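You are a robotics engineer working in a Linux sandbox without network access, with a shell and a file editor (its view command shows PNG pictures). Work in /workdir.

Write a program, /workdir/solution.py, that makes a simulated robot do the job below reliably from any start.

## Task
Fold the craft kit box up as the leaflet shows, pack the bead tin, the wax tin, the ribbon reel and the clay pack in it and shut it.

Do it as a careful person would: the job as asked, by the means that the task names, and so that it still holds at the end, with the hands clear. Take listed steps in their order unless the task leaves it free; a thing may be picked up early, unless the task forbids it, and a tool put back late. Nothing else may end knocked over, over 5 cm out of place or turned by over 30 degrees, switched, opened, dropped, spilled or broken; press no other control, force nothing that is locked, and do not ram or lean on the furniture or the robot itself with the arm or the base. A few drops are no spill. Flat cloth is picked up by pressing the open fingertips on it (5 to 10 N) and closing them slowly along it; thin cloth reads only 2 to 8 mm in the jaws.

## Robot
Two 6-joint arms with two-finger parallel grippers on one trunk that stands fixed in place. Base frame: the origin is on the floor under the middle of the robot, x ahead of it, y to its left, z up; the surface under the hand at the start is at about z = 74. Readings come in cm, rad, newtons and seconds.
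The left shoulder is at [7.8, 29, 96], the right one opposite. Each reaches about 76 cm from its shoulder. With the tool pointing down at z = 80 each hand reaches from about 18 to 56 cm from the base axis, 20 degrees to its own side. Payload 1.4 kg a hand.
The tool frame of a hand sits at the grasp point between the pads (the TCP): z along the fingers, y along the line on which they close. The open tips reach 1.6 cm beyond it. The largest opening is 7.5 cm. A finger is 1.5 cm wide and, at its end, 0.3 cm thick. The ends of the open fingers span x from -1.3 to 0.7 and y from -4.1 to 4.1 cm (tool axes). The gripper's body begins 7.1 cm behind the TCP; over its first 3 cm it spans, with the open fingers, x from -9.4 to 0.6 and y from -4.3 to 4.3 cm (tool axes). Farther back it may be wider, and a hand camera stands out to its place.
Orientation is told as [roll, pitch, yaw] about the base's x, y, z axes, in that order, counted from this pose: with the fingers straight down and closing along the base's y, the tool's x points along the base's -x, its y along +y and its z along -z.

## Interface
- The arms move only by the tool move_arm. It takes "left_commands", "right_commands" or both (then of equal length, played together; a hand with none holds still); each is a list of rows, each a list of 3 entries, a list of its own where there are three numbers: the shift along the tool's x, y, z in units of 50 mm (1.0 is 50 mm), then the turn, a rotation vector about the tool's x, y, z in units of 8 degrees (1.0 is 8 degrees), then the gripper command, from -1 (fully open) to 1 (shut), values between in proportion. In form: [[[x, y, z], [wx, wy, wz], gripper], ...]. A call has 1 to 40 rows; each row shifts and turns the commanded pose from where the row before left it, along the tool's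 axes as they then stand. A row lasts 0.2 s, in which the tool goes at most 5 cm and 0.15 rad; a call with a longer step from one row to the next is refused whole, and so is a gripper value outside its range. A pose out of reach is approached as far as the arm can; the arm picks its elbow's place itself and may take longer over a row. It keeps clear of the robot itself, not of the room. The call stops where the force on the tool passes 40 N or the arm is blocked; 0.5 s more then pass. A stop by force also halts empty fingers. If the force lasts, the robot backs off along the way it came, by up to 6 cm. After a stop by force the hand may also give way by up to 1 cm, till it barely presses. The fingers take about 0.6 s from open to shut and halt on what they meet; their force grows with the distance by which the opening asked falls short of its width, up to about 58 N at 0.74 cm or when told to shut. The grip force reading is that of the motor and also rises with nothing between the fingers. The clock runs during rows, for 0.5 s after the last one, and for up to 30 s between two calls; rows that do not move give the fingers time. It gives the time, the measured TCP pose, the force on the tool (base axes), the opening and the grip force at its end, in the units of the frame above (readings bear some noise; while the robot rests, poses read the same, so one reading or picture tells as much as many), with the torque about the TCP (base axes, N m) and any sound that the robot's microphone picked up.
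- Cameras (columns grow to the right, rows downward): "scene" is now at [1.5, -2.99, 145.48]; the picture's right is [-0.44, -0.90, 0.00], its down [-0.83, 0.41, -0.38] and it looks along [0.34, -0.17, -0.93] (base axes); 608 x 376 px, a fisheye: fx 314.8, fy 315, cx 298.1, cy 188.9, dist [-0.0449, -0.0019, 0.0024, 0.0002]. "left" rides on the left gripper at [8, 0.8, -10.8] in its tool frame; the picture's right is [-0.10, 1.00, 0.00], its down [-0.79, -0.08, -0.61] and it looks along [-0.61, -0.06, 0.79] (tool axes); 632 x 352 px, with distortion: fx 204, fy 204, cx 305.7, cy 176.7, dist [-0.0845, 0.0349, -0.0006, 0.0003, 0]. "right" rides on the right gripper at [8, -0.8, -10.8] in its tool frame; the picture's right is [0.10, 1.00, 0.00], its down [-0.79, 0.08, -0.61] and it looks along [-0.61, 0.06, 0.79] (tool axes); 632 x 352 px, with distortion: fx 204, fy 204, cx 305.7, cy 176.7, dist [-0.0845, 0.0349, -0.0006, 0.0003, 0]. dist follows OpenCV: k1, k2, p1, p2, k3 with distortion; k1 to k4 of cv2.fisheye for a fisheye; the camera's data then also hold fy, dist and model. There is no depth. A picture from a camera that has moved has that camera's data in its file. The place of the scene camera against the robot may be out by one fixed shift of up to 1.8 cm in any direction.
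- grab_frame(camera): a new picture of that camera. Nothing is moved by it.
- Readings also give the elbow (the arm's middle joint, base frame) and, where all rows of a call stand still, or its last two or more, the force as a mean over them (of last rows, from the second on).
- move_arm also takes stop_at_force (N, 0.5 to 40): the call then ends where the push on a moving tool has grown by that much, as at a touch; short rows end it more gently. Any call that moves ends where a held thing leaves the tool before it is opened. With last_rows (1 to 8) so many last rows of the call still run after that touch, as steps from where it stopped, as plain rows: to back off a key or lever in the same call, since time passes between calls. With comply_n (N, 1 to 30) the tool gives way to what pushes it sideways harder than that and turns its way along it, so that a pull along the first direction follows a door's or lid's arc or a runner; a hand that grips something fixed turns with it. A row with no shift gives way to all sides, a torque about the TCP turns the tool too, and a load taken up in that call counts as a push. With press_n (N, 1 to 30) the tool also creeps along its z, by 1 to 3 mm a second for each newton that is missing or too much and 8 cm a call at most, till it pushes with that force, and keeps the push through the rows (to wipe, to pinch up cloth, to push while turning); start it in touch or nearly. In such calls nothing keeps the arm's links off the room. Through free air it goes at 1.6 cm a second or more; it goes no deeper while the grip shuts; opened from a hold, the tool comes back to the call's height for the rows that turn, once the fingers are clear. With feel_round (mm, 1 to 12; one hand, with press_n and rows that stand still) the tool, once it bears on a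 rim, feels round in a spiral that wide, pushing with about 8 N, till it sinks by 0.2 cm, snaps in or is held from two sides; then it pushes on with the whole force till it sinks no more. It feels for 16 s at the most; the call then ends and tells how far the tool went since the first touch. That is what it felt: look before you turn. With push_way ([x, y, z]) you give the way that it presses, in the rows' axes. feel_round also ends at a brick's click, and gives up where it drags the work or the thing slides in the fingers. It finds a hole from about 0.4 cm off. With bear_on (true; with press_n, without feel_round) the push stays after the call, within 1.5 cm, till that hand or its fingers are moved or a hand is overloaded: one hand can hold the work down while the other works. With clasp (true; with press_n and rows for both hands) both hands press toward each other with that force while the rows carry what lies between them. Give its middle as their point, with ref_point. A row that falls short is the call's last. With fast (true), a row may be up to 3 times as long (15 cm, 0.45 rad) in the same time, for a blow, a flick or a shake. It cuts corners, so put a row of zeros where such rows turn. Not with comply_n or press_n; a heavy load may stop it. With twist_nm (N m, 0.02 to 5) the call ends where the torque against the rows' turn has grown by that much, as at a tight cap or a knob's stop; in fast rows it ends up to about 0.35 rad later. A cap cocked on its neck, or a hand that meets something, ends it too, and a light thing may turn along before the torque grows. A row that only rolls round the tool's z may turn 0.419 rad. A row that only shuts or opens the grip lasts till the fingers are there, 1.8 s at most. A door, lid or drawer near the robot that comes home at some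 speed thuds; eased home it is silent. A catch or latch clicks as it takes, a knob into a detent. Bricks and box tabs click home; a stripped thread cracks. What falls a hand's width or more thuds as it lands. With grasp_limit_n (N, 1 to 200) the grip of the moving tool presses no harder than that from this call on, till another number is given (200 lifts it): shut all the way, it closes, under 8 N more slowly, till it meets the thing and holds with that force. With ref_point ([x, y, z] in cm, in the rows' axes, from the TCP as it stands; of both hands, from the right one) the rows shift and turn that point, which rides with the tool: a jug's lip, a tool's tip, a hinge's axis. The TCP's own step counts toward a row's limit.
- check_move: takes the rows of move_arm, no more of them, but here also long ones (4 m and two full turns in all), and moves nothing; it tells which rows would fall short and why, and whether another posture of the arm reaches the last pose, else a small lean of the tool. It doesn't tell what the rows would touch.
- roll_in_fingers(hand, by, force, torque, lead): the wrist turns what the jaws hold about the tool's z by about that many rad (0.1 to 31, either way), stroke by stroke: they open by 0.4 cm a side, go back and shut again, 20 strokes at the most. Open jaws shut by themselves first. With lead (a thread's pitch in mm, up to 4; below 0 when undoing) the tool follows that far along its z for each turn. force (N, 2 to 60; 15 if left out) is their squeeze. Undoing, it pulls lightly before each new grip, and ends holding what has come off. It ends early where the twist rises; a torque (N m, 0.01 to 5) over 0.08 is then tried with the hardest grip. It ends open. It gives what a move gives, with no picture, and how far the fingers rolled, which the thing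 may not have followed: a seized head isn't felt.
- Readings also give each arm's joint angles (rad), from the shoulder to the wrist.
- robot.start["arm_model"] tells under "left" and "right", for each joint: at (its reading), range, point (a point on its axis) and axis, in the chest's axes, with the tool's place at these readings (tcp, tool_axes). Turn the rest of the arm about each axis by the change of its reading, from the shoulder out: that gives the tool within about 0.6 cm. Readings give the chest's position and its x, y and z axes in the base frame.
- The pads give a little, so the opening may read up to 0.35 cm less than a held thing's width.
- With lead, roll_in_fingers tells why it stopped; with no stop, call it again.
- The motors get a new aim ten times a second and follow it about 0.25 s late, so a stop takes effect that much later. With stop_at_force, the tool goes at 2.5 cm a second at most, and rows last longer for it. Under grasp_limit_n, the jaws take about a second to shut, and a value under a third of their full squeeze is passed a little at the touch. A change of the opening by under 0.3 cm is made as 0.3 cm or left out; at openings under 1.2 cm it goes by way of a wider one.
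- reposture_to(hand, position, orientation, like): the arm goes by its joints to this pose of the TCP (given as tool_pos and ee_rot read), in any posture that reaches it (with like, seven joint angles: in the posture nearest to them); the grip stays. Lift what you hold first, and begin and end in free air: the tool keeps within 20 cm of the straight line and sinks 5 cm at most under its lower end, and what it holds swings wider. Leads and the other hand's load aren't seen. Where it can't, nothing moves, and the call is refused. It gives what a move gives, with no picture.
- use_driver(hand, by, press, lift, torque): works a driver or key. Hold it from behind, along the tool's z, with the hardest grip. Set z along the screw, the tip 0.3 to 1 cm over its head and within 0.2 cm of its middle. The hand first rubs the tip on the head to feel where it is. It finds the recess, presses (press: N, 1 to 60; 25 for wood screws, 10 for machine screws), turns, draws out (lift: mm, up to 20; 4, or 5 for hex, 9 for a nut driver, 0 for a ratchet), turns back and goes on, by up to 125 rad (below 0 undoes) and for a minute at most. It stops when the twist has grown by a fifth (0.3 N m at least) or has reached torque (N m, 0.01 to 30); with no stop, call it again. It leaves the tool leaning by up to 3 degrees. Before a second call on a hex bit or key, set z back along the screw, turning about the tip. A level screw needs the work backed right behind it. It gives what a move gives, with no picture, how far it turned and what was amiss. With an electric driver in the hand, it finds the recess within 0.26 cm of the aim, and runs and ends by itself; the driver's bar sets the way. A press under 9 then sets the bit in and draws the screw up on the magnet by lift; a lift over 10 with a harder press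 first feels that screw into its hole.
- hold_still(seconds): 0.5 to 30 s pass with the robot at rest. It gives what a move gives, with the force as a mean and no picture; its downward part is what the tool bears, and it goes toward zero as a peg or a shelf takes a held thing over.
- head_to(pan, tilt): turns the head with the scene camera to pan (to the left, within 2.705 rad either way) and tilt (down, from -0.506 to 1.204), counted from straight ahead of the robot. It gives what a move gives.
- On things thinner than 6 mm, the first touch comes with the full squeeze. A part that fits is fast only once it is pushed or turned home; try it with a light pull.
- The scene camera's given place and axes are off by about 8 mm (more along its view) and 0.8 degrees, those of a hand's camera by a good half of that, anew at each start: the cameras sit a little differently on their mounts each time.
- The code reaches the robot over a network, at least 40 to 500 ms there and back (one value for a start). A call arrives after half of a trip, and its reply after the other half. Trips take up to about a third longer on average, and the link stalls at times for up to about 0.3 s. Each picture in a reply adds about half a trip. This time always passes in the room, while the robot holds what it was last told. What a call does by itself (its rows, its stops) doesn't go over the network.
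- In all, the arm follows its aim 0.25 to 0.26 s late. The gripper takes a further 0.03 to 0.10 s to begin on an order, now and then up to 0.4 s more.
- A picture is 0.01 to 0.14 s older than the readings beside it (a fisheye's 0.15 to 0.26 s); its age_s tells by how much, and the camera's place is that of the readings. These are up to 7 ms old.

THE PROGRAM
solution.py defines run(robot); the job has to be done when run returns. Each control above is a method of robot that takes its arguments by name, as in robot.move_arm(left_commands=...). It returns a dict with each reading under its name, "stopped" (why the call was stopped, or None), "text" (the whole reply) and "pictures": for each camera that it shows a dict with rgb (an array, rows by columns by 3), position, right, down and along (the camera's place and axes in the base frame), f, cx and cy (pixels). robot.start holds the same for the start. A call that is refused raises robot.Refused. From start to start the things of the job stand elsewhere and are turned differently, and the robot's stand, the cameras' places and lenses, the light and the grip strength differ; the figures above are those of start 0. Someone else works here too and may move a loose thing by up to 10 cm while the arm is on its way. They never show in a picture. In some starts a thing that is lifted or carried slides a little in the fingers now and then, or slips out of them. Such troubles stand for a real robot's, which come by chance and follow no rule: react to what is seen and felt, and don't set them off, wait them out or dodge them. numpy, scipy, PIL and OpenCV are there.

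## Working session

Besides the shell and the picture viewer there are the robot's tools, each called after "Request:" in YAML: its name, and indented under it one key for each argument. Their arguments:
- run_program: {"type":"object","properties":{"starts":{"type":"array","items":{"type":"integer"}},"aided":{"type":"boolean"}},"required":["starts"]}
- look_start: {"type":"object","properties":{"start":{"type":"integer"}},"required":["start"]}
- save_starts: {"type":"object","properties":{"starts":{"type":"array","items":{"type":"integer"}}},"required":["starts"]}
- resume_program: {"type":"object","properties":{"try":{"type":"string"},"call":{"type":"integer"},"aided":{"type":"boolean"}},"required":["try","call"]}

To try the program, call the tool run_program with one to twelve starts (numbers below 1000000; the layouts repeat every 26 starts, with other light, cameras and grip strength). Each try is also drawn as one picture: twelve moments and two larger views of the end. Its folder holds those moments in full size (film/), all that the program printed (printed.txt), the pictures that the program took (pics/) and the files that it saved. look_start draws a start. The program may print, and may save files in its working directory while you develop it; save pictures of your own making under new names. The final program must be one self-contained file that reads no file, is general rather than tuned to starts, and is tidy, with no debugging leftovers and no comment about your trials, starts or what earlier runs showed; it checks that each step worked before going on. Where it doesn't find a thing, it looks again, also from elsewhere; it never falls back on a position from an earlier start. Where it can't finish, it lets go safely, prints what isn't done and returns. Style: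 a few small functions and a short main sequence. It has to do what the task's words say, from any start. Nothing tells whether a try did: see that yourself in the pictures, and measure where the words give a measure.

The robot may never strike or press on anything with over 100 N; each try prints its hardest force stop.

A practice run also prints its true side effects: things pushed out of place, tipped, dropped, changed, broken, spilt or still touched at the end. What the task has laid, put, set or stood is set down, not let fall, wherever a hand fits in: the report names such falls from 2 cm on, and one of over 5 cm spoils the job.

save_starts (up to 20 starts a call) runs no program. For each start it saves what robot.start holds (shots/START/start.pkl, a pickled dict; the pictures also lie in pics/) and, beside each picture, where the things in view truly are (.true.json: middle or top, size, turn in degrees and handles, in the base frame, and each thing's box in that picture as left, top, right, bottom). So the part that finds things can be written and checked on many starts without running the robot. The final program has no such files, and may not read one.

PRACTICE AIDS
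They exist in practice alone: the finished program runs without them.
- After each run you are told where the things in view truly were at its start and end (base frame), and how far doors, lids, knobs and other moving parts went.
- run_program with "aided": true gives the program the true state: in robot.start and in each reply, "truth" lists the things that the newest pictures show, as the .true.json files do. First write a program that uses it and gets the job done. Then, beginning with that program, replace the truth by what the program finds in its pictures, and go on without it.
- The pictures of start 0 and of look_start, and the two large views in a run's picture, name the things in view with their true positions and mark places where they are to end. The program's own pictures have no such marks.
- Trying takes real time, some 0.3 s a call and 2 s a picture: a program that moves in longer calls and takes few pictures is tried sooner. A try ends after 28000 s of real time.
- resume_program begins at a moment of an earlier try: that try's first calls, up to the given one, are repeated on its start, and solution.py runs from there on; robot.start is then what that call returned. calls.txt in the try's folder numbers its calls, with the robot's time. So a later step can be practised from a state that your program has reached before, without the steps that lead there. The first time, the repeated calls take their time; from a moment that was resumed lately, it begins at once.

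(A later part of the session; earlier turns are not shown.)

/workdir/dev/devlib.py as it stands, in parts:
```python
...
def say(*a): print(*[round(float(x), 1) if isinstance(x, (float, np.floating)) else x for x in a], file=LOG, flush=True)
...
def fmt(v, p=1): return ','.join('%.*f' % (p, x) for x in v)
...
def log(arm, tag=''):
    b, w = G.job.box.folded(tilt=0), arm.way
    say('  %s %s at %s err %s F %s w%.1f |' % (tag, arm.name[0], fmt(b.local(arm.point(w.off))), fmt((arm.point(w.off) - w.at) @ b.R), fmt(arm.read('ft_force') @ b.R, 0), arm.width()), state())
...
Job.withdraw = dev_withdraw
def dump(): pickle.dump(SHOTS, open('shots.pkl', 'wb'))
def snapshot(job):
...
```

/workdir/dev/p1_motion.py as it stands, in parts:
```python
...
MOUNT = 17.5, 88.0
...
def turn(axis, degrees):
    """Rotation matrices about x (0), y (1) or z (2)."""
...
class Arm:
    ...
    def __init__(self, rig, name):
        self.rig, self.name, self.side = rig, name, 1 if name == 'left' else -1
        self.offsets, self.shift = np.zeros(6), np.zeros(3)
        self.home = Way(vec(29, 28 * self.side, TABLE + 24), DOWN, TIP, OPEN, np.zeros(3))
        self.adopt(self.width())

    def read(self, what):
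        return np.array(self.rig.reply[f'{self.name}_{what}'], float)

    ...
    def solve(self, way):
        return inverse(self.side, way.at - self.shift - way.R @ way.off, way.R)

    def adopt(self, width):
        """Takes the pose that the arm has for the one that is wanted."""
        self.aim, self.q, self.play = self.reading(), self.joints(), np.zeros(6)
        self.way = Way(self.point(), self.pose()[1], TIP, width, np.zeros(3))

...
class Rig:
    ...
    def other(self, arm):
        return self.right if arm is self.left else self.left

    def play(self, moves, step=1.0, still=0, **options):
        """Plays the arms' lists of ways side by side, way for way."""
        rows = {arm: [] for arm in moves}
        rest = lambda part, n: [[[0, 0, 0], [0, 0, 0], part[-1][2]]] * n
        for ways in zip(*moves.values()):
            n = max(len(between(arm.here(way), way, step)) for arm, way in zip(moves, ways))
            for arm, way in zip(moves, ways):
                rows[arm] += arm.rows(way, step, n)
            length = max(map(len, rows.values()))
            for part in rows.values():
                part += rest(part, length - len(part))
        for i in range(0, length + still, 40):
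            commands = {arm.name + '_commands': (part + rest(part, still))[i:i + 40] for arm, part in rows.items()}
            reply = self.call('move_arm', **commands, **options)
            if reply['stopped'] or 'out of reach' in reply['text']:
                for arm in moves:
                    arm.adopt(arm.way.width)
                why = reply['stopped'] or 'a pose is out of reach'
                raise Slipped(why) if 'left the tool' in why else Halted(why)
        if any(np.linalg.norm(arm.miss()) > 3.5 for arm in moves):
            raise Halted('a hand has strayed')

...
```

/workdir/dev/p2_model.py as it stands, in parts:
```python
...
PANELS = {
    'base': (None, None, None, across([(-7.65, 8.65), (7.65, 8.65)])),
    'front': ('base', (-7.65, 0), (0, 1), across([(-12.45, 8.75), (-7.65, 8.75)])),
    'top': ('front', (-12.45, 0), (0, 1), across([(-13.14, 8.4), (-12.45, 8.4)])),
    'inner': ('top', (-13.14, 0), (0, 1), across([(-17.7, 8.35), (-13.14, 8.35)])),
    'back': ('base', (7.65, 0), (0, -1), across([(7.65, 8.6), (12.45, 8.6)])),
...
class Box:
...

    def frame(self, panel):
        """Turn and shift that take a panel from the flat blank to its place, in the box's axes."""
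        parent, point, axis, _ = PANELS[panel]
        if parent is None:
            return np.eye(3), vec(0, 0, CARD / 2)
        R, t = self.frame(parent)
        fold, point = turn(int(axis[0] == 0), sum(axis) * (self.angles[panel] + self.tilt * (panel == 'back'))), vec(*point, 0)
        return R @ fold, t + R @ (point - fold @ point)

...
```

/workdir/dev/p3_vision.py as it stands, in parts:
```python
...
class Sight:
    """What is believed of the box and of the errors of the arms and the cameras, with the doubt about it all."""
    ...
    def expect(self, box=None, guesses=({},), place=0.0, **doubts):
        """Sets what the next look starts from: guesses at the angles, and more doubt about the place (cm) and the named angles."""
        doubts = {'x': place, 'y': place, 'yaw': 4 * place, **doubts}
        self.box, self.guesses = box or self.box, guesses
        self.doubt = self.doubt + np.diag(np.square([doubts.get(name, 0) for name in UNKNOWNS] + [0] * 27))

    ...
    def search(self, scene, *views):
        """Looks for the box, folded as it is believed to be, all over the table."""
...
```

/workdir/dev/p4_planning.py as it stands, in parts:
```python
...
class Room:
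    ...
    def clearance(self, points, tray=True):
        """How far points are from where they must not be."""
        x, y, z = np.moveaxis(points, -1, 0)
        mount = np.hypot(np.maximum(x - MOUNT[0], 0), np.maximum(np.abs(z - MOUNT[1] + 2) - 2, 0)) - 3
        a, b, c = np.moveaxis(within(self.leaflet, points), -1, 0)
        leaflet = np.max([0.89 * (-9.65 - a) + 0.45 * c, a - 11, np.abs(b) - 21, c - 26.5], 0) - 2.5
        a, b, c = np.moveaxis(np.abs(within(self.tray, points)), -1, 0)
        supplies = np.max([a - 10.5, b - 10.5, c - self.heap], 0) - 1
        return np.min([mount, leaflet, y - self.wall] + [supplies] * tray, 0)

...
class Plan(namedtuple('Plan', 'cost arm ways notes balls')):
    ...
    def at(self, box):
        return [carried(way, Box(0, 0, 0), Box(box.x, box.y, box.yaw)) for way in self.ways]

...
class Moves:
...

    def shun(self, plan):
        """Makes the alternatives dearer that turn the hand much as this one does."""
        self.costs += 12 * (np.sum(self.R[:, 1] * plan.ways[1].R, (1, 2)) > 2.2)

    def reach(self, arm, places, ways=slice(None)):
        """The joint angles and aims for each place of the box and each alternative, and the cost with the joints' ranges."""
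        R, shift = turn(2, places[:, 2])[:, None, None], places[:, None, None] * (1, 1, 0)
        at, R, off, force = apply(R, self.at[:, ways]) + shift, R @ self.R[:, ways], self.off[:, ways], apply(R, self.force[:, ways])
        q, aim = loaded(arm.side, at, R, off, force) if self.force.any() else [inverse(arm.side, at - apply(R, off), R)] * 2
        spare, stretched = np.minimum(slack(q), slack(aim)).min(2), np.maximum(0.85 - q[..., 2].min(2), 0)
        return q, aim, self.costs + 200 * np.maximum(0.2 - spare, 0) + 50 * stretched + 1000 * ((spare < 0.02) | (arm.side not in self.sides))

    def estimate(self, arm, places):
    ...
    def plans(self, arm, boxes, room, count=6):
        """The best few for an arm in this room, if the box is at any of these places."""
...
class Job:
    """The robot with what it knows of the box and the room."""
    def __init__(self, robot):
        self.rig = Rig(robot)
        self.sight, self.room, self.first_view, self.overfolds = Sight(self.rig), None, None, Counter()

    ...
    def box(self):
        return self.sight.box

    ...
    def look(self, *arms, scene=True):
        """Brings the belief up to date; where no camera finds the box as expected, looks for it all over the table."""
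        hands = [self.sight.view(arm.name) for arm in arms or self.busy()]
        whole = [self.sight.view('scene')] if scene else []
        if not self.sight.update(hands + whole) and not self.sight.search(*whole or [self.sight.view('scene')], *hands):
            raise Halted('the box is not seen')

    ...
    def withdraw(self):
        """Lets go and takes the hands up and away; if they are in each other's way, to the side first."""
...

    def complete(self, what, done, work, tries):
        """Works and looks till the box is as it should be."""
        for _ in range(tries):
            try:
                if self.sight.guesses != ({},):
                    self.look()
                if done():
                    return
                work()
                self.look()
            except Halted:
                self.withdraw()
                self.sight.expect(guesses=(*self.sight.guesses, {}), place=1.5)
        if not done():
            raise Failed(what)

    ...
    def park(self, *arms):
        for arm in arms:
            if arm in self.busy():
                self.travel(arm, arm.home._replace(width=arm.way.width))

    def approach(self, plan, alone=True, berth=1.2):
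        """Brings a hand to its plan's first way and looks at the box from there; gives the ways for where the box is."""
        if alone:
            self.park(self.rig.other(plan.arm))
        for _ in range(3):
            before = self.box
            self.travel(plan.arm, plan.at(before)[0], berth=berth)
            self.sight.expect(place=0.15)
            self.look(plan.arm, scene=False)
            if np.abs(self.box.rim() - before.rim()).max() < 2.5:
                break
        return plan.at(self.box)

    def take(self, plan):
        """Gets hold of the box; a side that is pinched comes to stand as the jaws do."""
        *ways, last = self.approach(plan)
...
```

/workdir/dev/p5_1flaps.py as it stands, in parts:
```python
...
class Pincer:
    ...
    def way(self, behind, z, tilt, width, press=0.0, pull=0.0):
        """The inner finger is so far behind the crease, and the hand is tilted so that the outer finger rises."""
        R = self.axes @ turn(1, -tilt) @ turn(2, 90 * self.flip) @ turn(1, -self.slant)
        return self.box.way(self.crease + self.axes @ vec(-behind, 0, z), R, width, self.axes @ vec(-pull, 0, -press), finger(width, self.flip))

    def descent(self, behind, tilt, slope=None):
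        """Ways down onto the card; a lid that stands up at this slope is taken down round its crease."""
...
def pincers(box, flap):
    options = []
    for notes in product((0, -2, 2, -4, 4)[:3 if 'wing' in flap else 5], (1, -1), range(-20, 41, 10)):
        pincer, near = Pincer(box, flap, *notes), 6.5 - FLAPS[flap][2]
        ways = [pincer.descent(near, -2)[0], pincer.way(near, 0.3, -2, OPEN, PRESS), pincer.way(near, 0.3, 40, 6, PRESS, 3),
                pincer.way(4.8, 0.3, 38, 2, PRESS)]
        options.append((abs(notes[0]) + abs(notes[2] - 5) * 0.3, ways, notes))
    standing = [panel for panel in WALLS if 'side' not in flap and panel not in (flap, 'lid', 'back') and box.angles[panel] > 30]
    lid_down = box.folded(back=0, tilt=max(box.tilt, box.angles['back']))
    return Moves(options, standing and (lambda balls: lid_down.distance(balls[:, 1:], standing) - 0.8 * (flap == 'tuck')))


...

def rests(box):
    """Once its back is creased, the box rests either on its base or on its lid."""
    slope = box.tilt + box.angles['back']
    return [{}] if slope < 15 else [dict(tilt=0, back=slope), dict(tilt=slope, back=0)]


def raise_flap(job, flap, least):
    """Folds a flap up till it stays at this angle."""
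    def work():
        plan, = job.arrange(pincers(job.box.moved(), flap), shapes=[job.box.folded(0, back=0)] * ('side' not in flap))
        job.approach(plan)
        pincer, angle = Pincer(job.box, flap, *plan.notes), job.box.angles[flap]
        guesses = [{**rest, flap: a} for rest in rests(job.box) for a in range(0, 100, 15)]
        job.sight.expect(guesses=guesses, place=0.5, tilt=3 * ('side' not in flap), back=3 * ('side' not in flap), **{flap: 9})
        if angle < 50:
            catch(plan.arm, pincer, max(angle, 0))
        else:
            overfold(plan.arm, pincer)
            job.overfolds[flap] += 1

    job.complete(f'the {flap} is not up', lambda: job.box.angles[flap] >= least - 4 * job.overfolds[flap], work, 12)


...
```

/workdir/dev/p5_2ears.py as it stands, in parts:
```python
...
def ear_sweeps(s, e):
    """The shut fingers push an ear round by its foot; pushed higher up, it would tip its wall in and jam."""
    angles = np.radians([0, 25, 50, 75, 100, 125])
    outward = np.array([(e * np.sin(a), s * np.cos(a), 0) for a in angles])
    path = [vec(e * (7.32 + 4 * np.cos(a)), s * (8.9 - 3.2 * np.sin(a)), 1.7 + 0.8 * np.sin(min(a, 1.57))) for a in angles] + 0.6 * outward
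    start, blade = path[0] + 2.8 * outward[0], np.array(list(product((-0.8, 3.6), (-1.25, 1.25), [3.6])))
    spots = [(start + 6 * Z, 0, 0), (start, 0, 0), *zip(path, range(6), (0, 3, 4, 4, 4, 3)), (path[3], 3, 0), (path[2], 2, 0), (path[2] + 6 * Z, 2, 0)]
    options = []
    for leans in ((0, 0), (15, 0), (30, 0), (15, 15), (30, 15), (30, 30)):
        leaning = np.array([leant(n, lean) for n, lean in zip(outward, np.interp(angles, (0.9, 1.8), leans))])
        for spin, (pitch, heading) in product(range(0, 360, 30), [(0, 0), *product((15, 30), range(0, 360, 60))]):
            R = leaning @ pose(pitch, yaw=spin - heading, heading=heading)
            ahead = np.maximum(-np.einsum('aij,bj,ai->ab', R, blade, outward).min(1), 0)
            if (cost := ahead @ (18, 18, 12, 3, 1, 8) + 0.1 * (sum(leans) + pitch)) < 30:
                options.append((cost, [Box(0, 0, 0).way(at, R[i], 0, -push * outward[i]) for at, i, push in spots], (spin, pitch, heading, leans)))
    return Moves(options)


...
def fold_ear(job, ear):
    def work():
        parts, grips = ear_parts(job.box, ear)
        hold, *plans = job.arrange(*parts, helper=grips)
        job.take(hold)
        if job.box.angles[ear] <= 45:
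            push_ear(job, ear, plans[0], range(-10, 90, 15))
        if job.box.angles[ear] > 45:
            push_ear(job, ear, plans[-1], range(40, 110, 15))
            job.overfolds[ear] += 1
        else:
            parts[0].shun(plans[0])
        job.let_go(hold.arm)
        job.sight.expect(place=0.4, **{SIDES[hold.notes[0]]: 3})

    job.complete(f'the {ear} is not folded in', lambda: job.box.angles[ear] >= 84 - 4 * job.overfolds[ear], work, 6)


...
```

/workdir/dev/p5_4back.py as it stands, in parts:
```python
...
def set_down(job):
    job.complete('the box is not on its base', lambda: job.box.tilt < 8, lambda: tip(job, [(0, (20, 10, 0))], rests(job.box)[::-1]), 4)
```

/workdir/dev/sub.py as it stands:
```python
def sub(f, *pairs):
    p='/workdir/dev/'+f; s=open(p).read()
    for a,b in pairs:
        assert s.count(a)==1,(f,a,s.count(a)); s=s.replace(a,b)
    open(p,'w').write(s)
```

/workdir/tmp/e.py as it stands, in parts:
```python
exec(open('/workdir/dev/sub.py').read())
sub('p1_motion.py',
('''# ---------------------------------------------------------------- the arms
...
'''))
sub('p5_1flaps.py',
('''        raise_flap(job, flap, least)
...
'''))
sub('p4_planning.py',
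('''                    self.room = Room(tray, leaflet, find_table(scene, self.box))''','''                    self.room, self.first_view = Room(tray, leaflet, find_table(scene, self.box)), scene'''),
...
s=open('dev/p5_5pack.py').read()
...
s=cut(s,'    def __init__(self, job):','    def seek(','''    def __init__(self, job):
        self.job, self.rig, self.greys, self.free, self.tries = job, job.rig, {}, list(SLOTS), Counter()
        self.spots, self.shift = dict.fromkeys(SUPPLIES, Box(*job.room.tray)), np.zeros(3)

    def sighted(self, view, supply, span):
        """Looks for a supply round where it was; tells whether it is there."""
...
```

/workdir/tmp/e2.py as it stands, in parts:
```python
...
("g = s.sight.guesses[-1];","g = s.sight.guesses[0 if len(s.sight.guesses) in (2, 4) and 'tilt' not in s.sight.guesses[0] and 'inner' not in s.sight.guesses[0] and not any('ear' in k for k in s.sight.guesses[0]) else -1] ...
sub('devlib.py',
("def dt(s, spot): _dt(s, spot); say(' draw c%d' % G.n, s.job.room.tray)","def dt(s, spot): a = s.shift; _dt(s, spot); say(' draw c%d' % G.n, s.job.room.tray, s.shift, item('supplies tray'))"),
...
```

```bash
cd /workdir; cat > tmp/c2.py <<'EOF'
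import glob,re,sys,numpy as np
A=[]
for r in sorted(sum([glob.glob('runs/%s_start*'%n) for n in sys.argv[1:]],[])):
    t=open(r+'/log.txt').read(); M={int(l.split()[0]):l for l in open(r+'/moves.txt')}
    for k,m in M.items():
        w=np.array(re.search(r'want (\S+)',m).group(1).split(','),float)
        if w[2]==0 and 3.3<np.hypot(*w[:2])<4.7 and 'w0.0/0.0' in m and k<int(re.search(r'== ears c(\d+)',t+'== ears c999').group(1)):
            g=lambda key: np.array(re.search(key+r' (\S+)',m).group(1).split(','),float); e=re.search(r'[lr][fb]e(-?\d+)',m)
            A.append((g('miss')[2]+g('lead')[2],g('miss')[2],g('miss')[:2]@w[:2]/4,(g('miss')+g('lead'))[:2]@w[:2]/4,int(e.group(1)) if e else -99))
A=np.array(sorted(A)); np.set_printoptions(precision=1,suppress=True)
for part in np.array_split(A,8): print(part[:,:4].mean(0),part[:,1].std().round(1),part[:,4].astype(int))
print(A[A[:,4]<90])
EOF
python3 tmp/c2.py 059 060
```

```text
[-0.5  0.6  2.3  2.8] 0.3 [141 137 131 136 130 128 147 145 134  31 130 132 150 122]
[0.1 0.5 1.9 2.7] 0.4 [136 116 143 141 128 139 144 121 121 126 126 134 139 153]
[0.4 0.8 2.3 2.6] 0.8 [134 142 148 122  40 120 128  43 118 130 153 143 113 126]
[0.7 1.6 2.4 2.6] 0.9 [ 43  48  51  54 115 139 122  54  41  54 118  21 136 125]
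[1.  0.7 1.9 2.1] 0.6 [ 39 146 138 141 122 137 152 141 106  99 108 104 112 118]
[1.4 1.2 1.8 1.9] 0.7 [142 126 125 110 123 127 110 133 139 108 100 148 133 112]
[1.8 1.5 1.8 2.1] 0.7 [ 46  82 127 127 102 138 103  12 123 119 123  84 120 126]
[2.7 1.8 1.9 2.6] 0.6 [115 116 118 116 118 108 128 111 112 121 132  12 126]
[[-0.4  1.   2.3  2.2 31. ]
 [ 0.3  1.5  2.5  2.5 40. ]
 [ 0.4  1.7  2.6  2.5 43. ]
 [ 0.6  2.   2.4  2.5 43. ]
 [ 0.6  2.   2.8  2.6 48. ]
 [ 0.6  2.1  2.6  2.7 51. ]
 [ 0.6  2.2  2.9  2.9 54. ]
 [ 0.7  2.4  2.9  2.9 54. ]
 [ 0.7  2.2  2.6  2.7 41. ]
 [ 0.7  2.2  3.   3.  54. ]
 [ 0.8 -0.5 -0.2  2.5 21. ]
 [ 0.8  2.5  2.6  2.2 39. ]
 [ 1.5  2.2  2.6  2.4 46. ]
 [ 1.6  2.8  2.4  2.5 82. ]
 [ 1.8  1.3  1.4  1.9 12. ]
 [ 1.9  0.8  0.2  1.4 84. ]
 [ 3.2  2.5  3.3  3.7 12. ]]
```

```bash
cd /workdir; mkdir -p dev/bak060; cp dev/p*.py dev/devlib.py dev/x3.py dev/bak060/; python3 - <<'EOF'
exec(open('/workdir/dev/sub.py').read())
sub('p1_motion.py',
("self.offsets, self.shift = np.zeros(6), np.zeros(3)","self.offsets, self.shift, self.failures = np.zeros(6), np.zeros(3), []"),
("""    def adopt(self, width):""","""    def distrust(self, q):
        \"\"\"The cost of runs of joint angles that come near to postures in which work has failed.\"\"\"
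        return sum(10 * np.exp(-np.sum((q - failure)[..., 1:] ** 2, -1) / 0.06).max(-1) for failure in self.failures)

    def adopt(self, width):"""),
("> 3.5 for arm in moves","> 4.2 for arm in moves"))
sub('p2_model.py',
("""    def frame(self, panel):""","""    def rests(self):
        \"\"\"Once its back is creased, the box rests either on its base or on its lid.\"\"\"
        slope = self.tilt + self.angles['back']
        return [dict(tilt=0, back=slope), dict(tilt=slope, back=0)] if 15 < slope < 45 else [{}]

    def frame(self, panel):"""))
sub('p4_planning.py',
("np.maximum(np.abs(z - MOUNT[1] + 2) - 2, 0)) - 3","np.maximum(np.abs(z - MOUNT[1] + 4) - 4, 0)) - 2.2"),
("""    def shun(self, plan):
        \"\"\"Makes the alternatives dearer that turn the hand much as this one does.\"\"\"
        self.costs += 12 * (np.sum(self.R[:, 1] * plan.ways[1].R, (1, 2)) > 2.2)

""",""),
("""        return q, aim, self.costs + 200 * np.maximum(0.2 - spare, 0) + 50 * stretched + 1000 * ((spare < 0.02) | (arm.side not in self.sides))
""","""        barred = (spare < 0.02) | (arm.side not in self.sides)
        return q, aim, self.costs + 200 * np.maximum(0.2 - spare, 0) + 50 * stretched + arm.distrust(q) + 1000 * barred
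"""),
("self.sight, self.room, self.first_view, self.overfolds = Sight(self.rig), None, None, Counter()",
 "self.sight, self.overfolds = Sight(self.rig), Counter()\n        self.room = self.first_view = self.posture = None"),
("""                work()
                self.look()
            except Halted:
                self.withdraw()
                self.sight.expect(guesses=(*self.sight.guesses, {}), place=1.5)
""","""                before = self.box
                work()
                self.look()
                if all(abs(self.box.angles[panel] - before.angles[panel]) < 6 for panel in PANELS):
                    self.blame()
            except Halted:
                self.blame()
                self.withdraw()
                self.sight.expect(guesses=(*self.sight.guesses, *self.box.rests()), place=1.5)
"""),
("""    def complete(self, what""","""    def blame(self):
        \"\"\"Makes the next plans keep away from the posture last used.\"\"\"
        if self.posture:
            arm, q = self.posture
            arm.failures.append(q)
            self.posture = None

    def complete(self, what"""),
("""            self.park(self.rig.other(plan.arm))
        for _ in range(3):""","""            self.park(self.rig.other(plan.arm))
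        self.posture = plan.arm, plan.arm.solve(plan.at(self.box)[1])
        for _ in range(3):"""))
sub('p5_1flaps.py',
("""def rests(box):
    \"\"\"Once its back is creased, the box rests either on its base or on its lid.\"\"\"
    slope = box.tilt + box.angles['back']
    return [{}] if slope < 15 else [dict(tilt=0, back=slope), dict(tilt=slope, back=0)]


""",""),
("rests(job.box)","job.box.rests()"),
("""        \"\"\"The inner finger is so far behind the crease, and the hand is tilted so that the outer finger rises.\"\"\"
        R = self.axes @ turn(1, -tilt) @ turn(2, 90 * self.flip) @ turn(1, -self.slant)
""","""        \"\"\"The inner finger is so far behind the crease, and the hand is tilted so that the outer finger rises.

        A slanted hand is skewed, so that the finger meets the card's edge with its low corner.\"\"\"
        R = self.axes @ turn(1, -tilt) @ turn(2, (90 - 6 * np.sign(self.slant)) * self.flip) @ turn(1, -self.slant)
"""),
("abs(notes[0]) + abs(notes[2] - 5) * 0.3","abs(notes[0]) + abs(notes[2]) * 0.35"),
("work, 12)","work, 14)"))
sub('p5_2ears.py',
("1.7 + 0.8 * np.sin(min(a, 1.57))","1.5 + 0.4 * np.sin(min(a, 1.57))"),
("parts[0].shun(plans[0])","job.blame()"),
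("work, 6)","work, 9)"))
sub('p5_4back.py',("rests(job.box)[::-1]","job.box.rests()[::-1]"))
sub('devlib.py',("def dump():","""_blame = Job.blame
def dev_blame(s):
    if s.posture: say('   blame', s.posture[0].name[0], fmt(s.posture[1]))
    _blame(s)
Job.blame = dev_blame
def dump():"""))
EOF
grep -n "rests\|shun" dev/*.py | cut -c1-140; cat dev/mall.sh; sed -n 1,74p dev/mock.py | cut -c1-200 | tail -32
```

```text
dev/p2_model.py:75:    def rests(self):
dev/p2_model.py:76:        """Once its back is creased, the box rests either on its base or on its lid."""
dev/p4_planning.py:287:                self.sight.expect(guesses=(*self.sight.guesses, *self.box.rests()), place=1.5)
dev/p5_1flaps.py:97:        guesses = [{**rest, flap: a} for rest in job.box.rests() for a in range(0, 100, 15)]
dev/p5_4back.py:23:    job.complete('the box is not on its base', lambda: job.box.tilt < 8, lambda: tip(job, [(0, (20, 10, 0))], job.box.res
#!/bin/bash
cd /workdir; python3 dev/mock.py "$1" $(seq 0 12) > tmp/m1.txt 2>&1 & python3 dev/mock.py "$1" $(seq 13 25) > tmp/m2.txt 2>&1; wait; cat tmp/m1.txt tmp/m2.txt
def mock_sighted(s, view, supply, span):
    if span == 6: return True
    t = LAY[s.job.st][supply.name]; d = s.job.room.tray - s.job.tray0; s.spots[supply] = Box(t['centre'][0] + d[0], t['centre'][1] + d[1], t['yaw'] % 180 * (supply.length > supply.width)); return True
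Packer.sighted = mock_sighted
Sight.view = lambda s, c: None
find_tray = lambda *a: None
Packer.track_tray = lambda s: None
_pu, _ld = Packer.pick_up, Packer.lay_down
def pu(s, supply, plan): s.rig.robot.thick = plan.notes[1]; s.rig.robot.tag = 'pick'; s.job.notes.append('%s:%s%.0f/%d' % (supply.name[0], plan.arm.name[0], plan.cost, plan.notes[0])); return _pu(s, s
def ld(s, *a): s.rig.robot.tag = 'lay'; r = _ld(s, *a); s.rig.robot.thick = .3; return r
Packer.pick_up, Packer.lay_down = pu, ld
_dt = Packer.draw_tray
def dt(s, spot): s.job.notes.append('DRAW'); s.rig.robot.tag = 'draw'; _dt(s, spot)
Packer.draw_tray = dt
DONE = dict(front=90, top=80, inner=100, **{k: 88 for k in [*EARS, *SIDES.values()]})
OPENBOX = {**DONE, 'back': 32, 'left wing': 92, 'right wing': 92, 'tuck': 48}
_st = seat_tabs
def seat_tabs(job): _st(job); job.rig.clicks = 2
def mock(st, **angles):
    T = LAY[st]; f = Fake(st); job = Job(f); job.notes, job.looks, job.slow = [], 0, 0
    job.sight.box = true_box(T).folded(**angles); t = T['supplies tray']; l = [v for k, v in T.items() if 'leaflet' in k or 'stand' in k]
    f.room = job.room = Room(vec(*t['centre'][:2], t['yaw'] % 90), LEAF[st], TAB[st])
    for arm in job.rig.arms: arm.go(Way(vec(29, 28 * arm.side, TABLE + 24), DOWN, TIP, OPEN, np.zeros(3)), step=3)
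    f.worst = {}; job.st, job.tray0 = st, job.room.tray.copy(); return job
TAB = pickle.load(open('/workdir/tmp/tab.pkl', 'rb'))
LEAF = pickle.load(open('/workdir/tmp/leaf.pkl', 'rb'))
if __name__ == '__main__' and len(sys.argv) > 1:
    for st in map(int, sys.argv[2:] or range(26)):
        job = mock(st); f = job.rig.robot; t = time.time(); b = job.box
        try: exec(sys.argv[1])
        except Failed as e: job.notes.append('FAILED %s' % e)
        print(st, '(%d,%d,%d)' % (b.x, b.y, b.yaw), *job.notes, '| c%d t%d p%d cpu%d/%d' % (f.calls, f.r['time_s'], job.looks, time.time() - t, job.slow), *['%s%s' % (k, v) for k, v in f.worst.items()
```

```bash
cd /workdir; cp tmp/m1.txt tmp/m1_old.txt; cp tmp/m2.txt tmp/m2_old.txt; cat > tmp/msum.py <<'EOF'
import re,sys
for l in open('/workdir/tmp/m1.txt').read().splitlines()+open('/workdir/tmp/m2.txt').read().splitlines():
    p=l.split('|')
    if len(p)<3: print(l[:200]); continue
    print(l.split()[0], 'slides',l.count('>'), [ (i,x) for i,s in enumerate(p[:-1]) for x in re.findall(r'[lr](\d+)',s) if int(x)>=40], re.findall('FAILED[^|]*',l), re.findall(r'c\d+ t\d+',p[-1]), re.findall(r'room\([^,]*, \S+',p[-1]))
EOF
timeout 570 dev/mall.sh "$(cat tmp/whole.txt)" > /dev/null; python3 tmp/msum.py
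```

```text
0 slides 9 [] [] ['c265 t822'] ["room(-2.97, 'work',"]
1 slides 14 [] [] ['c292 t910'] []
2 slides 11 [] [] ['c271 t819'] []
3 slides 14 [] [] ['c288 t886'] []
4 slides 7 [] [] ['c256 t797'] []
5 slides 9 [] [] ['c265 t823'] []
6 slides 12 [] [] ['c285 t902'] []
7 slides 11 [] [] ['c277 t851'] []
8 slides 6 [] [] ['c255 t790'] []
9 slides 10 [] [] ['c268 t819'] []
10 slides 10 [] [] ['c268 t827'] []
11 slides 8 [] [] ['c258 t801'] []
12 slides 11 [] [] ['c275 t833'] ["room(-3.18, 'roll_front',"]
13 slides 9 [(3, '61')] [] ['c269 t836'] []
14 slides 13 [] [] ['c284 t892'] ["room(-3.15, 'work',"]
15 slides 9 [] [] ['c267 t821'] []
16 slides 9 [] [] ['c263 t814'] []
17 slides 12 [] [] ['c276 t858'] []
18 slides 11 [(1, '49')] [] ['c271 t827'] []
19 slides 13 [] [] ['c281 t846'] []
20 slides 11 [(0, '46'), (0, '46'), (6, '56')] [] ['c275 t863'] ["room(-2.59, 'work',"]
21 slides 14 [] [] ['c286 t863'] []
22 slides 12 [] [] ['c275 t840'] []
23 slides 16 [(1, '85'), (3, '62'), (4, '42'), (4, '42')] [] ['c298 t916'] ["room(-3.19, 'work',"]
24 slides 9 [] [] ['c264 t824'] []
25 slides 8 [] [] ['c258 t802'] []
```

```bash
cd /workdir; cat tmp/m1.txt tmp/m2.txt | grep "room(" | sed 's/.*| c/c/' | cut -c1-200; grep -E "^(0|14|23) " tmp/m1.txt tmp/m2.txt | cut -c12-420; sed -n 1,42p dev/mock.py | cut -c1-260
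```

```text
c265 t822 p142 cpu31/6 slack(0.0, 'work') room(-2.97, 'work', 27, array([18., 29., 88.]))
c275 t833 p148 cpu52/11 slack(0.0, 'roll_front') room(-3.18, 'roll_front', 31, array([ 47.,  23., 103.]))
c284 t892 p154 cpu32/4 slack(0.0, 'work') room(-3.15, 'work', 27, array([18., 33., 87.]))
c275 t863 p148 cpu25/3 slack(0.0, 'work') room(-2.59, 'work', 21, array([19., 24., 81.]))
c298 t916 p163 cpu47/7 slack(0.0, 'work') room(-3.19, 'work', 30, array([44., 25., 96.]))
0 (37,16,-8) l0 l0 l0 l0 | >l0(37,18,-28) l0+r13+r11 r0+l17+l28 >l0(46,15,-18) l0+r9+r4 >l0(31,3,22) r0+l7+l4 | >l2(46,9,32) l1+r4 l0 | >r2(31,3,72) l29 | l14 l14 >l2(49,9,142) l4 l4 >l2(55,21,222) l2 >l2(58,15,182) l0 l0 | | >l2(40,12,122) r3 c:r2/20 r2 w:r2/20 r2 r:r2/20 r11 b:r5/30 | r4+l0 | c265 t822 p142 cpu31/6 slack(0.0, 'work') room(-2.97, 'work', 27, array([18., 29., 88.]))
14 (34,7,69) >l0(37,12,69) l33 l33 >l0(34,21,19) l2 l2 | >l0(34,9,49) r0+l9+l3 >l2(34,3,59) l3+r6+r4 >l2(37,0,99) l2+r18+r4 r0+l12+l4 | l4+r10 r0 | >l0(37,0,89) l18 | >l0(37,-3,99) l4 l4 >l2(31,6,69) l10 l10 l2 l10 >l0(31,27,-1) l2 | | >l4(28,21,-1) l0 w:l5/30 l7 b:l9/30 >l2(40,12,59) r5 c:r17/45 DRAW >l0(37,15,49) l10 r:l29/45 | >l0(37,9,89) r0+l0 | c284 t892 p154 cpu32/4 slack(0.0, 'work') room(-3.15, 'w
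23 (31,20,-13) >l0(31,15,-13) l4 l4 >r2(31,6,7) l17 l17 | >l0(31,12,-3) l0+r25+r6 >l0(31,6,7) r4+l85+l4 >l0(46,9,-3) l0+r17+r22 >l2(46,12,-3) r2+l17+l21 | >r2(49,9,17) l13+r6 l0 | >r2(43,12,-43) r62 | >r2(31,18,-23) l42 l42 >r2(31,18,-33) l10 l10 >l17(44,13,-103) >l20(58,9,-173) l27 >l4(52,6,-213) l4 >l2(58,6,-183) l2 | | >l12(52,9,-203) r16 c:r2/20 l0 b:l3/0 l2 w:l7/38 l1 r:l3/20 | >r2(40,9,-233) r4+l0 | 
# dry run without the simulator: python3 dev/mock.py "<python statements using job>" starts...
exec(open('/workdir/dev/vt.py').read())
import traceback
class Fake:
    class Refused(Exception): pass
    def __init__(s, st):
        s.start = start(st); s.r = {k: v for k, v in s.start.items() if k != 'pictures'}; s.calls = s.rows = 0; s.least = 9; s.worst = {}
        s.pose = {n: (vec(*s.r[n + '_tool_pos']), Rotation.from_euler('xyz', s.r[n + '_ee_rot']).as_matrix() @ DOWN) for n in ('left', 'right')}
    def out(s):
        for n, (p, R) in s.pose.items(): s.r[n + '_tool_pos'], s.r[n + '_ee_rot'] = p, Rotation.from_matrix(R @ DOWN).as_euler('xyz')
        s.calls += 1; s.r['time_s'] += .9; return dict(s.r)
    def note(s, k, v, *more):
        if v < s.worst.get(k, (99,))[0]: s.worst[k] = (round(float(v), 2), s.tag, *more)
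    def move_arm(s, left_commands=None, right_commands=None, **o):
        assert not (left_commands and right_commands) or len(left_commands) == len(right_commands)
        for i in range(len(left_commands or right_commands)):
            for n, rows in (('left', left_commands), ('right', right_commands)):
                if not rows: continue
                assert 1 <= len(rows) <= 40
                d, w, g = rows[i]; assert np.linalg.norm(d) <= 1 and np.linalg.norm(w) * np.radians(8) <= .15 and -1 <= g <= 1
                p, R = s.pose[n]; s.pose[n] = p + R @ vec(*d) * 5, R @ Rotation.from_rotvec(vec(*w) * np.radians(8)).as_matrix()
                s.r['text'] = ''; s.r[n + '_gripper_width'] = max((1 - g) / 2 * OPEN, s.thick)
                s.note('slack', slack(inverse(1 if n == 'left' else -1, *s.pose[n])))
            balls = [arm_balls(sd, inverse(sd, *s.pose[n]), s.r[n + '_gripper_width']) for n, sd in (('left', 1), ('right', -1))]
            s.note('apart', apart(*balls)); c = np.array([s.room.clearance(b, False) - RADII for b in balls]); i = np.unravel_index(c.argmin(), c.shape); s.note('room', c.min(), i[1], np.array(balls)[i].round())
            s.rows += 1; s.r['time_s'] += .2
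        return s.out()
    thick = .3; tag = ''
    def reposture_to(s, hand, position, orientation): s.pose[hand] = vec(*position), Rotation.from_euler('xyz', orientation).as_matrix() @ DOWN; return s.out()
    def head_to(s, **k): return s.out()
    def hold_still(s, **k): return s.out()
def mock_look(s, *arms, scene=True):
    s.looks += len(arms or s.busy()) + scene; g = s.sight.guesses[0 if len(s.sight.guesses) in (2, 4) and 'tilt' not in s.sight.guesses[0] and 'inner' not in s.sight.guesses[0] and not any('ear' in k for k in s.sight.guesses[0]) else -1]; g = {**g, 'tilt': 0, 
    s.sight.box = s.box.folded(**{k: np.float64(min(a, s.box.angles[k] + 55) if k in FLAPS and 'lid' not in g else min(a, 88) if k in EARS else a) for k, a in g.items()})
Arm.miss = lambda s: np.zeros(3)
Job.look = mock_look
_sl, _ar = Job.slide, Job.arrange
def sl(s, plan, goal): s.notes.append('>%s%.0f(%d,%d,%d)' % (plan.arm.name[0], plan.cost, goal.x, goal.y, goal.yaw)); s.rig.robot.tag = 'slide'; _sl(s, plan, goal)
def ar(s, *a, **k):
    t = time.time(); n = sys._getframe(1).f_code.co_name; p = _ar(s, *a, **k); s.rig.robot.tag = n; s.slow = max(s.slow, time.time() - t)
    s.notes.append('+'.join('%s%.0f' % (x.arm.name[0], x.cost) for x in p)); return p
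Job.slide, Job.arrange = sl, ar
```

```bash
cd /workdir; ls; ls dev; wc -l dev/p[1-6]_*.py; cat dev/mk.sh; cat dev/x3.py; ls runs | tail -20
```

```text
__pycache__
dev
pics
runs
shots
solution.py
start0
tmp
bak058
bak059
bak060
devlib.py
last.sh
logs.sh
mall.sh
mk.sh
mock.py
mont.py
old
p1_motion.py
p2_model.py
p3_vision.py
p4_planning.py
p5_1flaps.py
p5_2ears.py
p5_3front.py
p5_4back.py
p5_5pack.py
p5_6shut.py
p6_main.py
reg.py
sub.py
truth.py
vt.py
x1.py
x2.py
x3.py
x4.py
x5.py
x6.py
  262 dev/p1_motion.py
  155 dev/p2_model.py
  266 dev/p3_vision.py
  400 dev/p4_planning.py
  120 dev/p5_1flaps.py
   82 dev/p5_2ears.py
  161 dev/p5_3front.py
   23 dev/p5_4back.py
  256 dev/p5_5pack.py
  115 dev/p5_6shut.py
   18 dev/p6_main.py
 1858 total
#!/bin/bash
# mk.sh exp.py [checkpoint.pkl ...]
cd /workdir/dev; cat p[0-5]_*.py truth.py devlib.py > ../solution.py; x=$1; shift; cd /workdir
python3 - "$@" >> solution.py <<'PY'
import sys, base64, pickle, os
cps = {}
for f in sys.argv[1:]:
    d = open(f, 'rb').read(); n = pickle.loads(d)['n']; run = os.path.dirname(f)
    t = [float(l.split()[1]) for l in open(run + '/calls.txt') if l.split()[0] == str(n)][0]
    cps[t] = base64.b64encode(d).decode(); print('resume', os.path.basename(run), n, t, file=sys.stderr)
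print('CP=%r' % (cps or None))
PY
cat dev/$x >> solution.py; python3 -m py_compile solution.py
for n in ('catch', 'overfold', 'lock', 'tip', 'seat_tabs'): traced(n)
_rf, _ti = raise_front, tuck_in
def raise_front(job, *a): _rf(job, *a); say(' raised c%d' % G.n, '#%d' % (len(SHOTS) - 1), fmt((job.box.x, job.box.y, job.box.yaw)), fmt([job.box.angles[k] for k in CHAIN], 0), state())
def tuck_in(job, *a): say(' swung c%d' % G.n, state()); _ti(job, *a); say(' tucked c%d' % G.n, '#%d' % (len(SHOTS) - 1), fmt((job.box.x, job.box.y, job.box.yaw)), state())
_pe = push_ear
def push_ear(job, ear, plan, guesses):
    t = ' %s %s' % (SHORT[ear], 'press' if plan.ways[0].width else 'sweep'); G.tag = None
    ap = job.approach
    def approach(*a, **k):
        w = ap(*a, **k); G.tag = t; return w
    job.approach = approach
    try: _pe(job, ear, plan, guesses)
    finally: del job.approach
def item(name):
    t = T.get(name)
    return '' if not t else 'true %s y%d' % (fmt(t['centre']), t.get('yaw', 0) % 180)
_sg = Packer.sighted
def sg(s, view, supply, span):
    ok = _sg(s, view, supply, span); b = s.spots[supply]; t = T.get(supply.name)
    if view not in G.pics: G.pics.append(view); cv2.imwrite('seek%03d%s.jpg' % (G.n, view.camera[0]), view.picture['rgb'][..., ::-1]); SHOTS.append(dict(seek=G.n, view=(view.camera, view.picture, view.pivots, view.turns, view.balls), errors=s.job.sight.errors, T=dict(T), tray=s.job.room.tray, box=raw(s.job.box)))
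    if not ok or span < 5 or t and np.hypot(b.x - t['centre'][0], b.y - t['centre'][1]) > 2: say('   sighted', G.n, view.camera, supply.name, span, ok, fmt((b.x, b.y, b.yaw)), item(supply.name))
    return ok
Packer.sighted = sg
_pu, _ld, _dt = Packer.pick_up, Packer.lay_down, Packer.draw_tray
def pu(s, supply, plan):
    r = _pu(s, supply, plan); say(' pick c%d' % G.n, supply.name, '%s%.0f' % (plan.arm.name[0], plan.cost), plan.notes, bool(r), 'w%.1f' % plan.arm.width()); return r
def ld(s, supply, plan, *a):
    r = _ld(s, supply, plan, *a); say(' lay c%d' % G.n, supply.name, plan.notes, r); return r
_so = Packer.slot_of
def so(s, supply):
    r = _so(s, supply); at = s.job.box.local(s.spots[supply].origin)[:2]
    if np.abs(at).max() < 9: say('   lies', fmt(at), r, supply.name in T and fmt(true_box(T).local(vec(*T[supply.name]['centre']))))
    return r
Packer.slot_of = so
def dt(s, spot): a = s.shift; _dt(s, spot); say(' draw c%d' % G.n, s.job.room.tray, s.shift, item('supplies tray'))
Packer.pick_up, Packer.lay_down, Packer.draw_tray = pu, ld, dt
def pack_all(job):
    pack_supplies(job)
    if 'craft kit box' in T:
        for arm in job.rig.arms: job.park(arm)
        job.rig.picture('scene'); b = true_box(T); say('   items', *[fmt(b.local(vec(*T[x.name]['centre']))) for x in SUPPLIES if x.name in T])
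def shut(job):
    cp = job.complete
    def complete(what, done, work, tries):
        def w(): work(); G.tag = ' shut'
        def d(): r = done(); say('   seen %.1f+%.1f' % (job.box.angles['back'], job.box.angles['lid'])); return r
        cp(what, d, w, tries)
    job.complete = complete; shut_lid(job)
STEPS = dict(sides=lambda job: raise_flaps(job, SIDES.values(), 86), ears=fold_ears, front=fold_front, back=crease_back,
             tuck=fold_lid_flaps, down=set_down, pack=pack_all, shut=shut)
@guarded
def run(robot):
    job = begin(robot, CP); names = list(STEPS)
    for n in names[names.index(G.stage) + 1 if CP else 0:]: STEPS[n](job); checkpoint(job, n)
059_start23
059_start4
059_start6
059_start7
059_start8
059_start9
060_start1
060_start11
060_start14
060_start15
060_start16
060_start17
060_start18
060_start19
060_start20
060_start21
060_start22
060_start9
061_start1
062_start1
```

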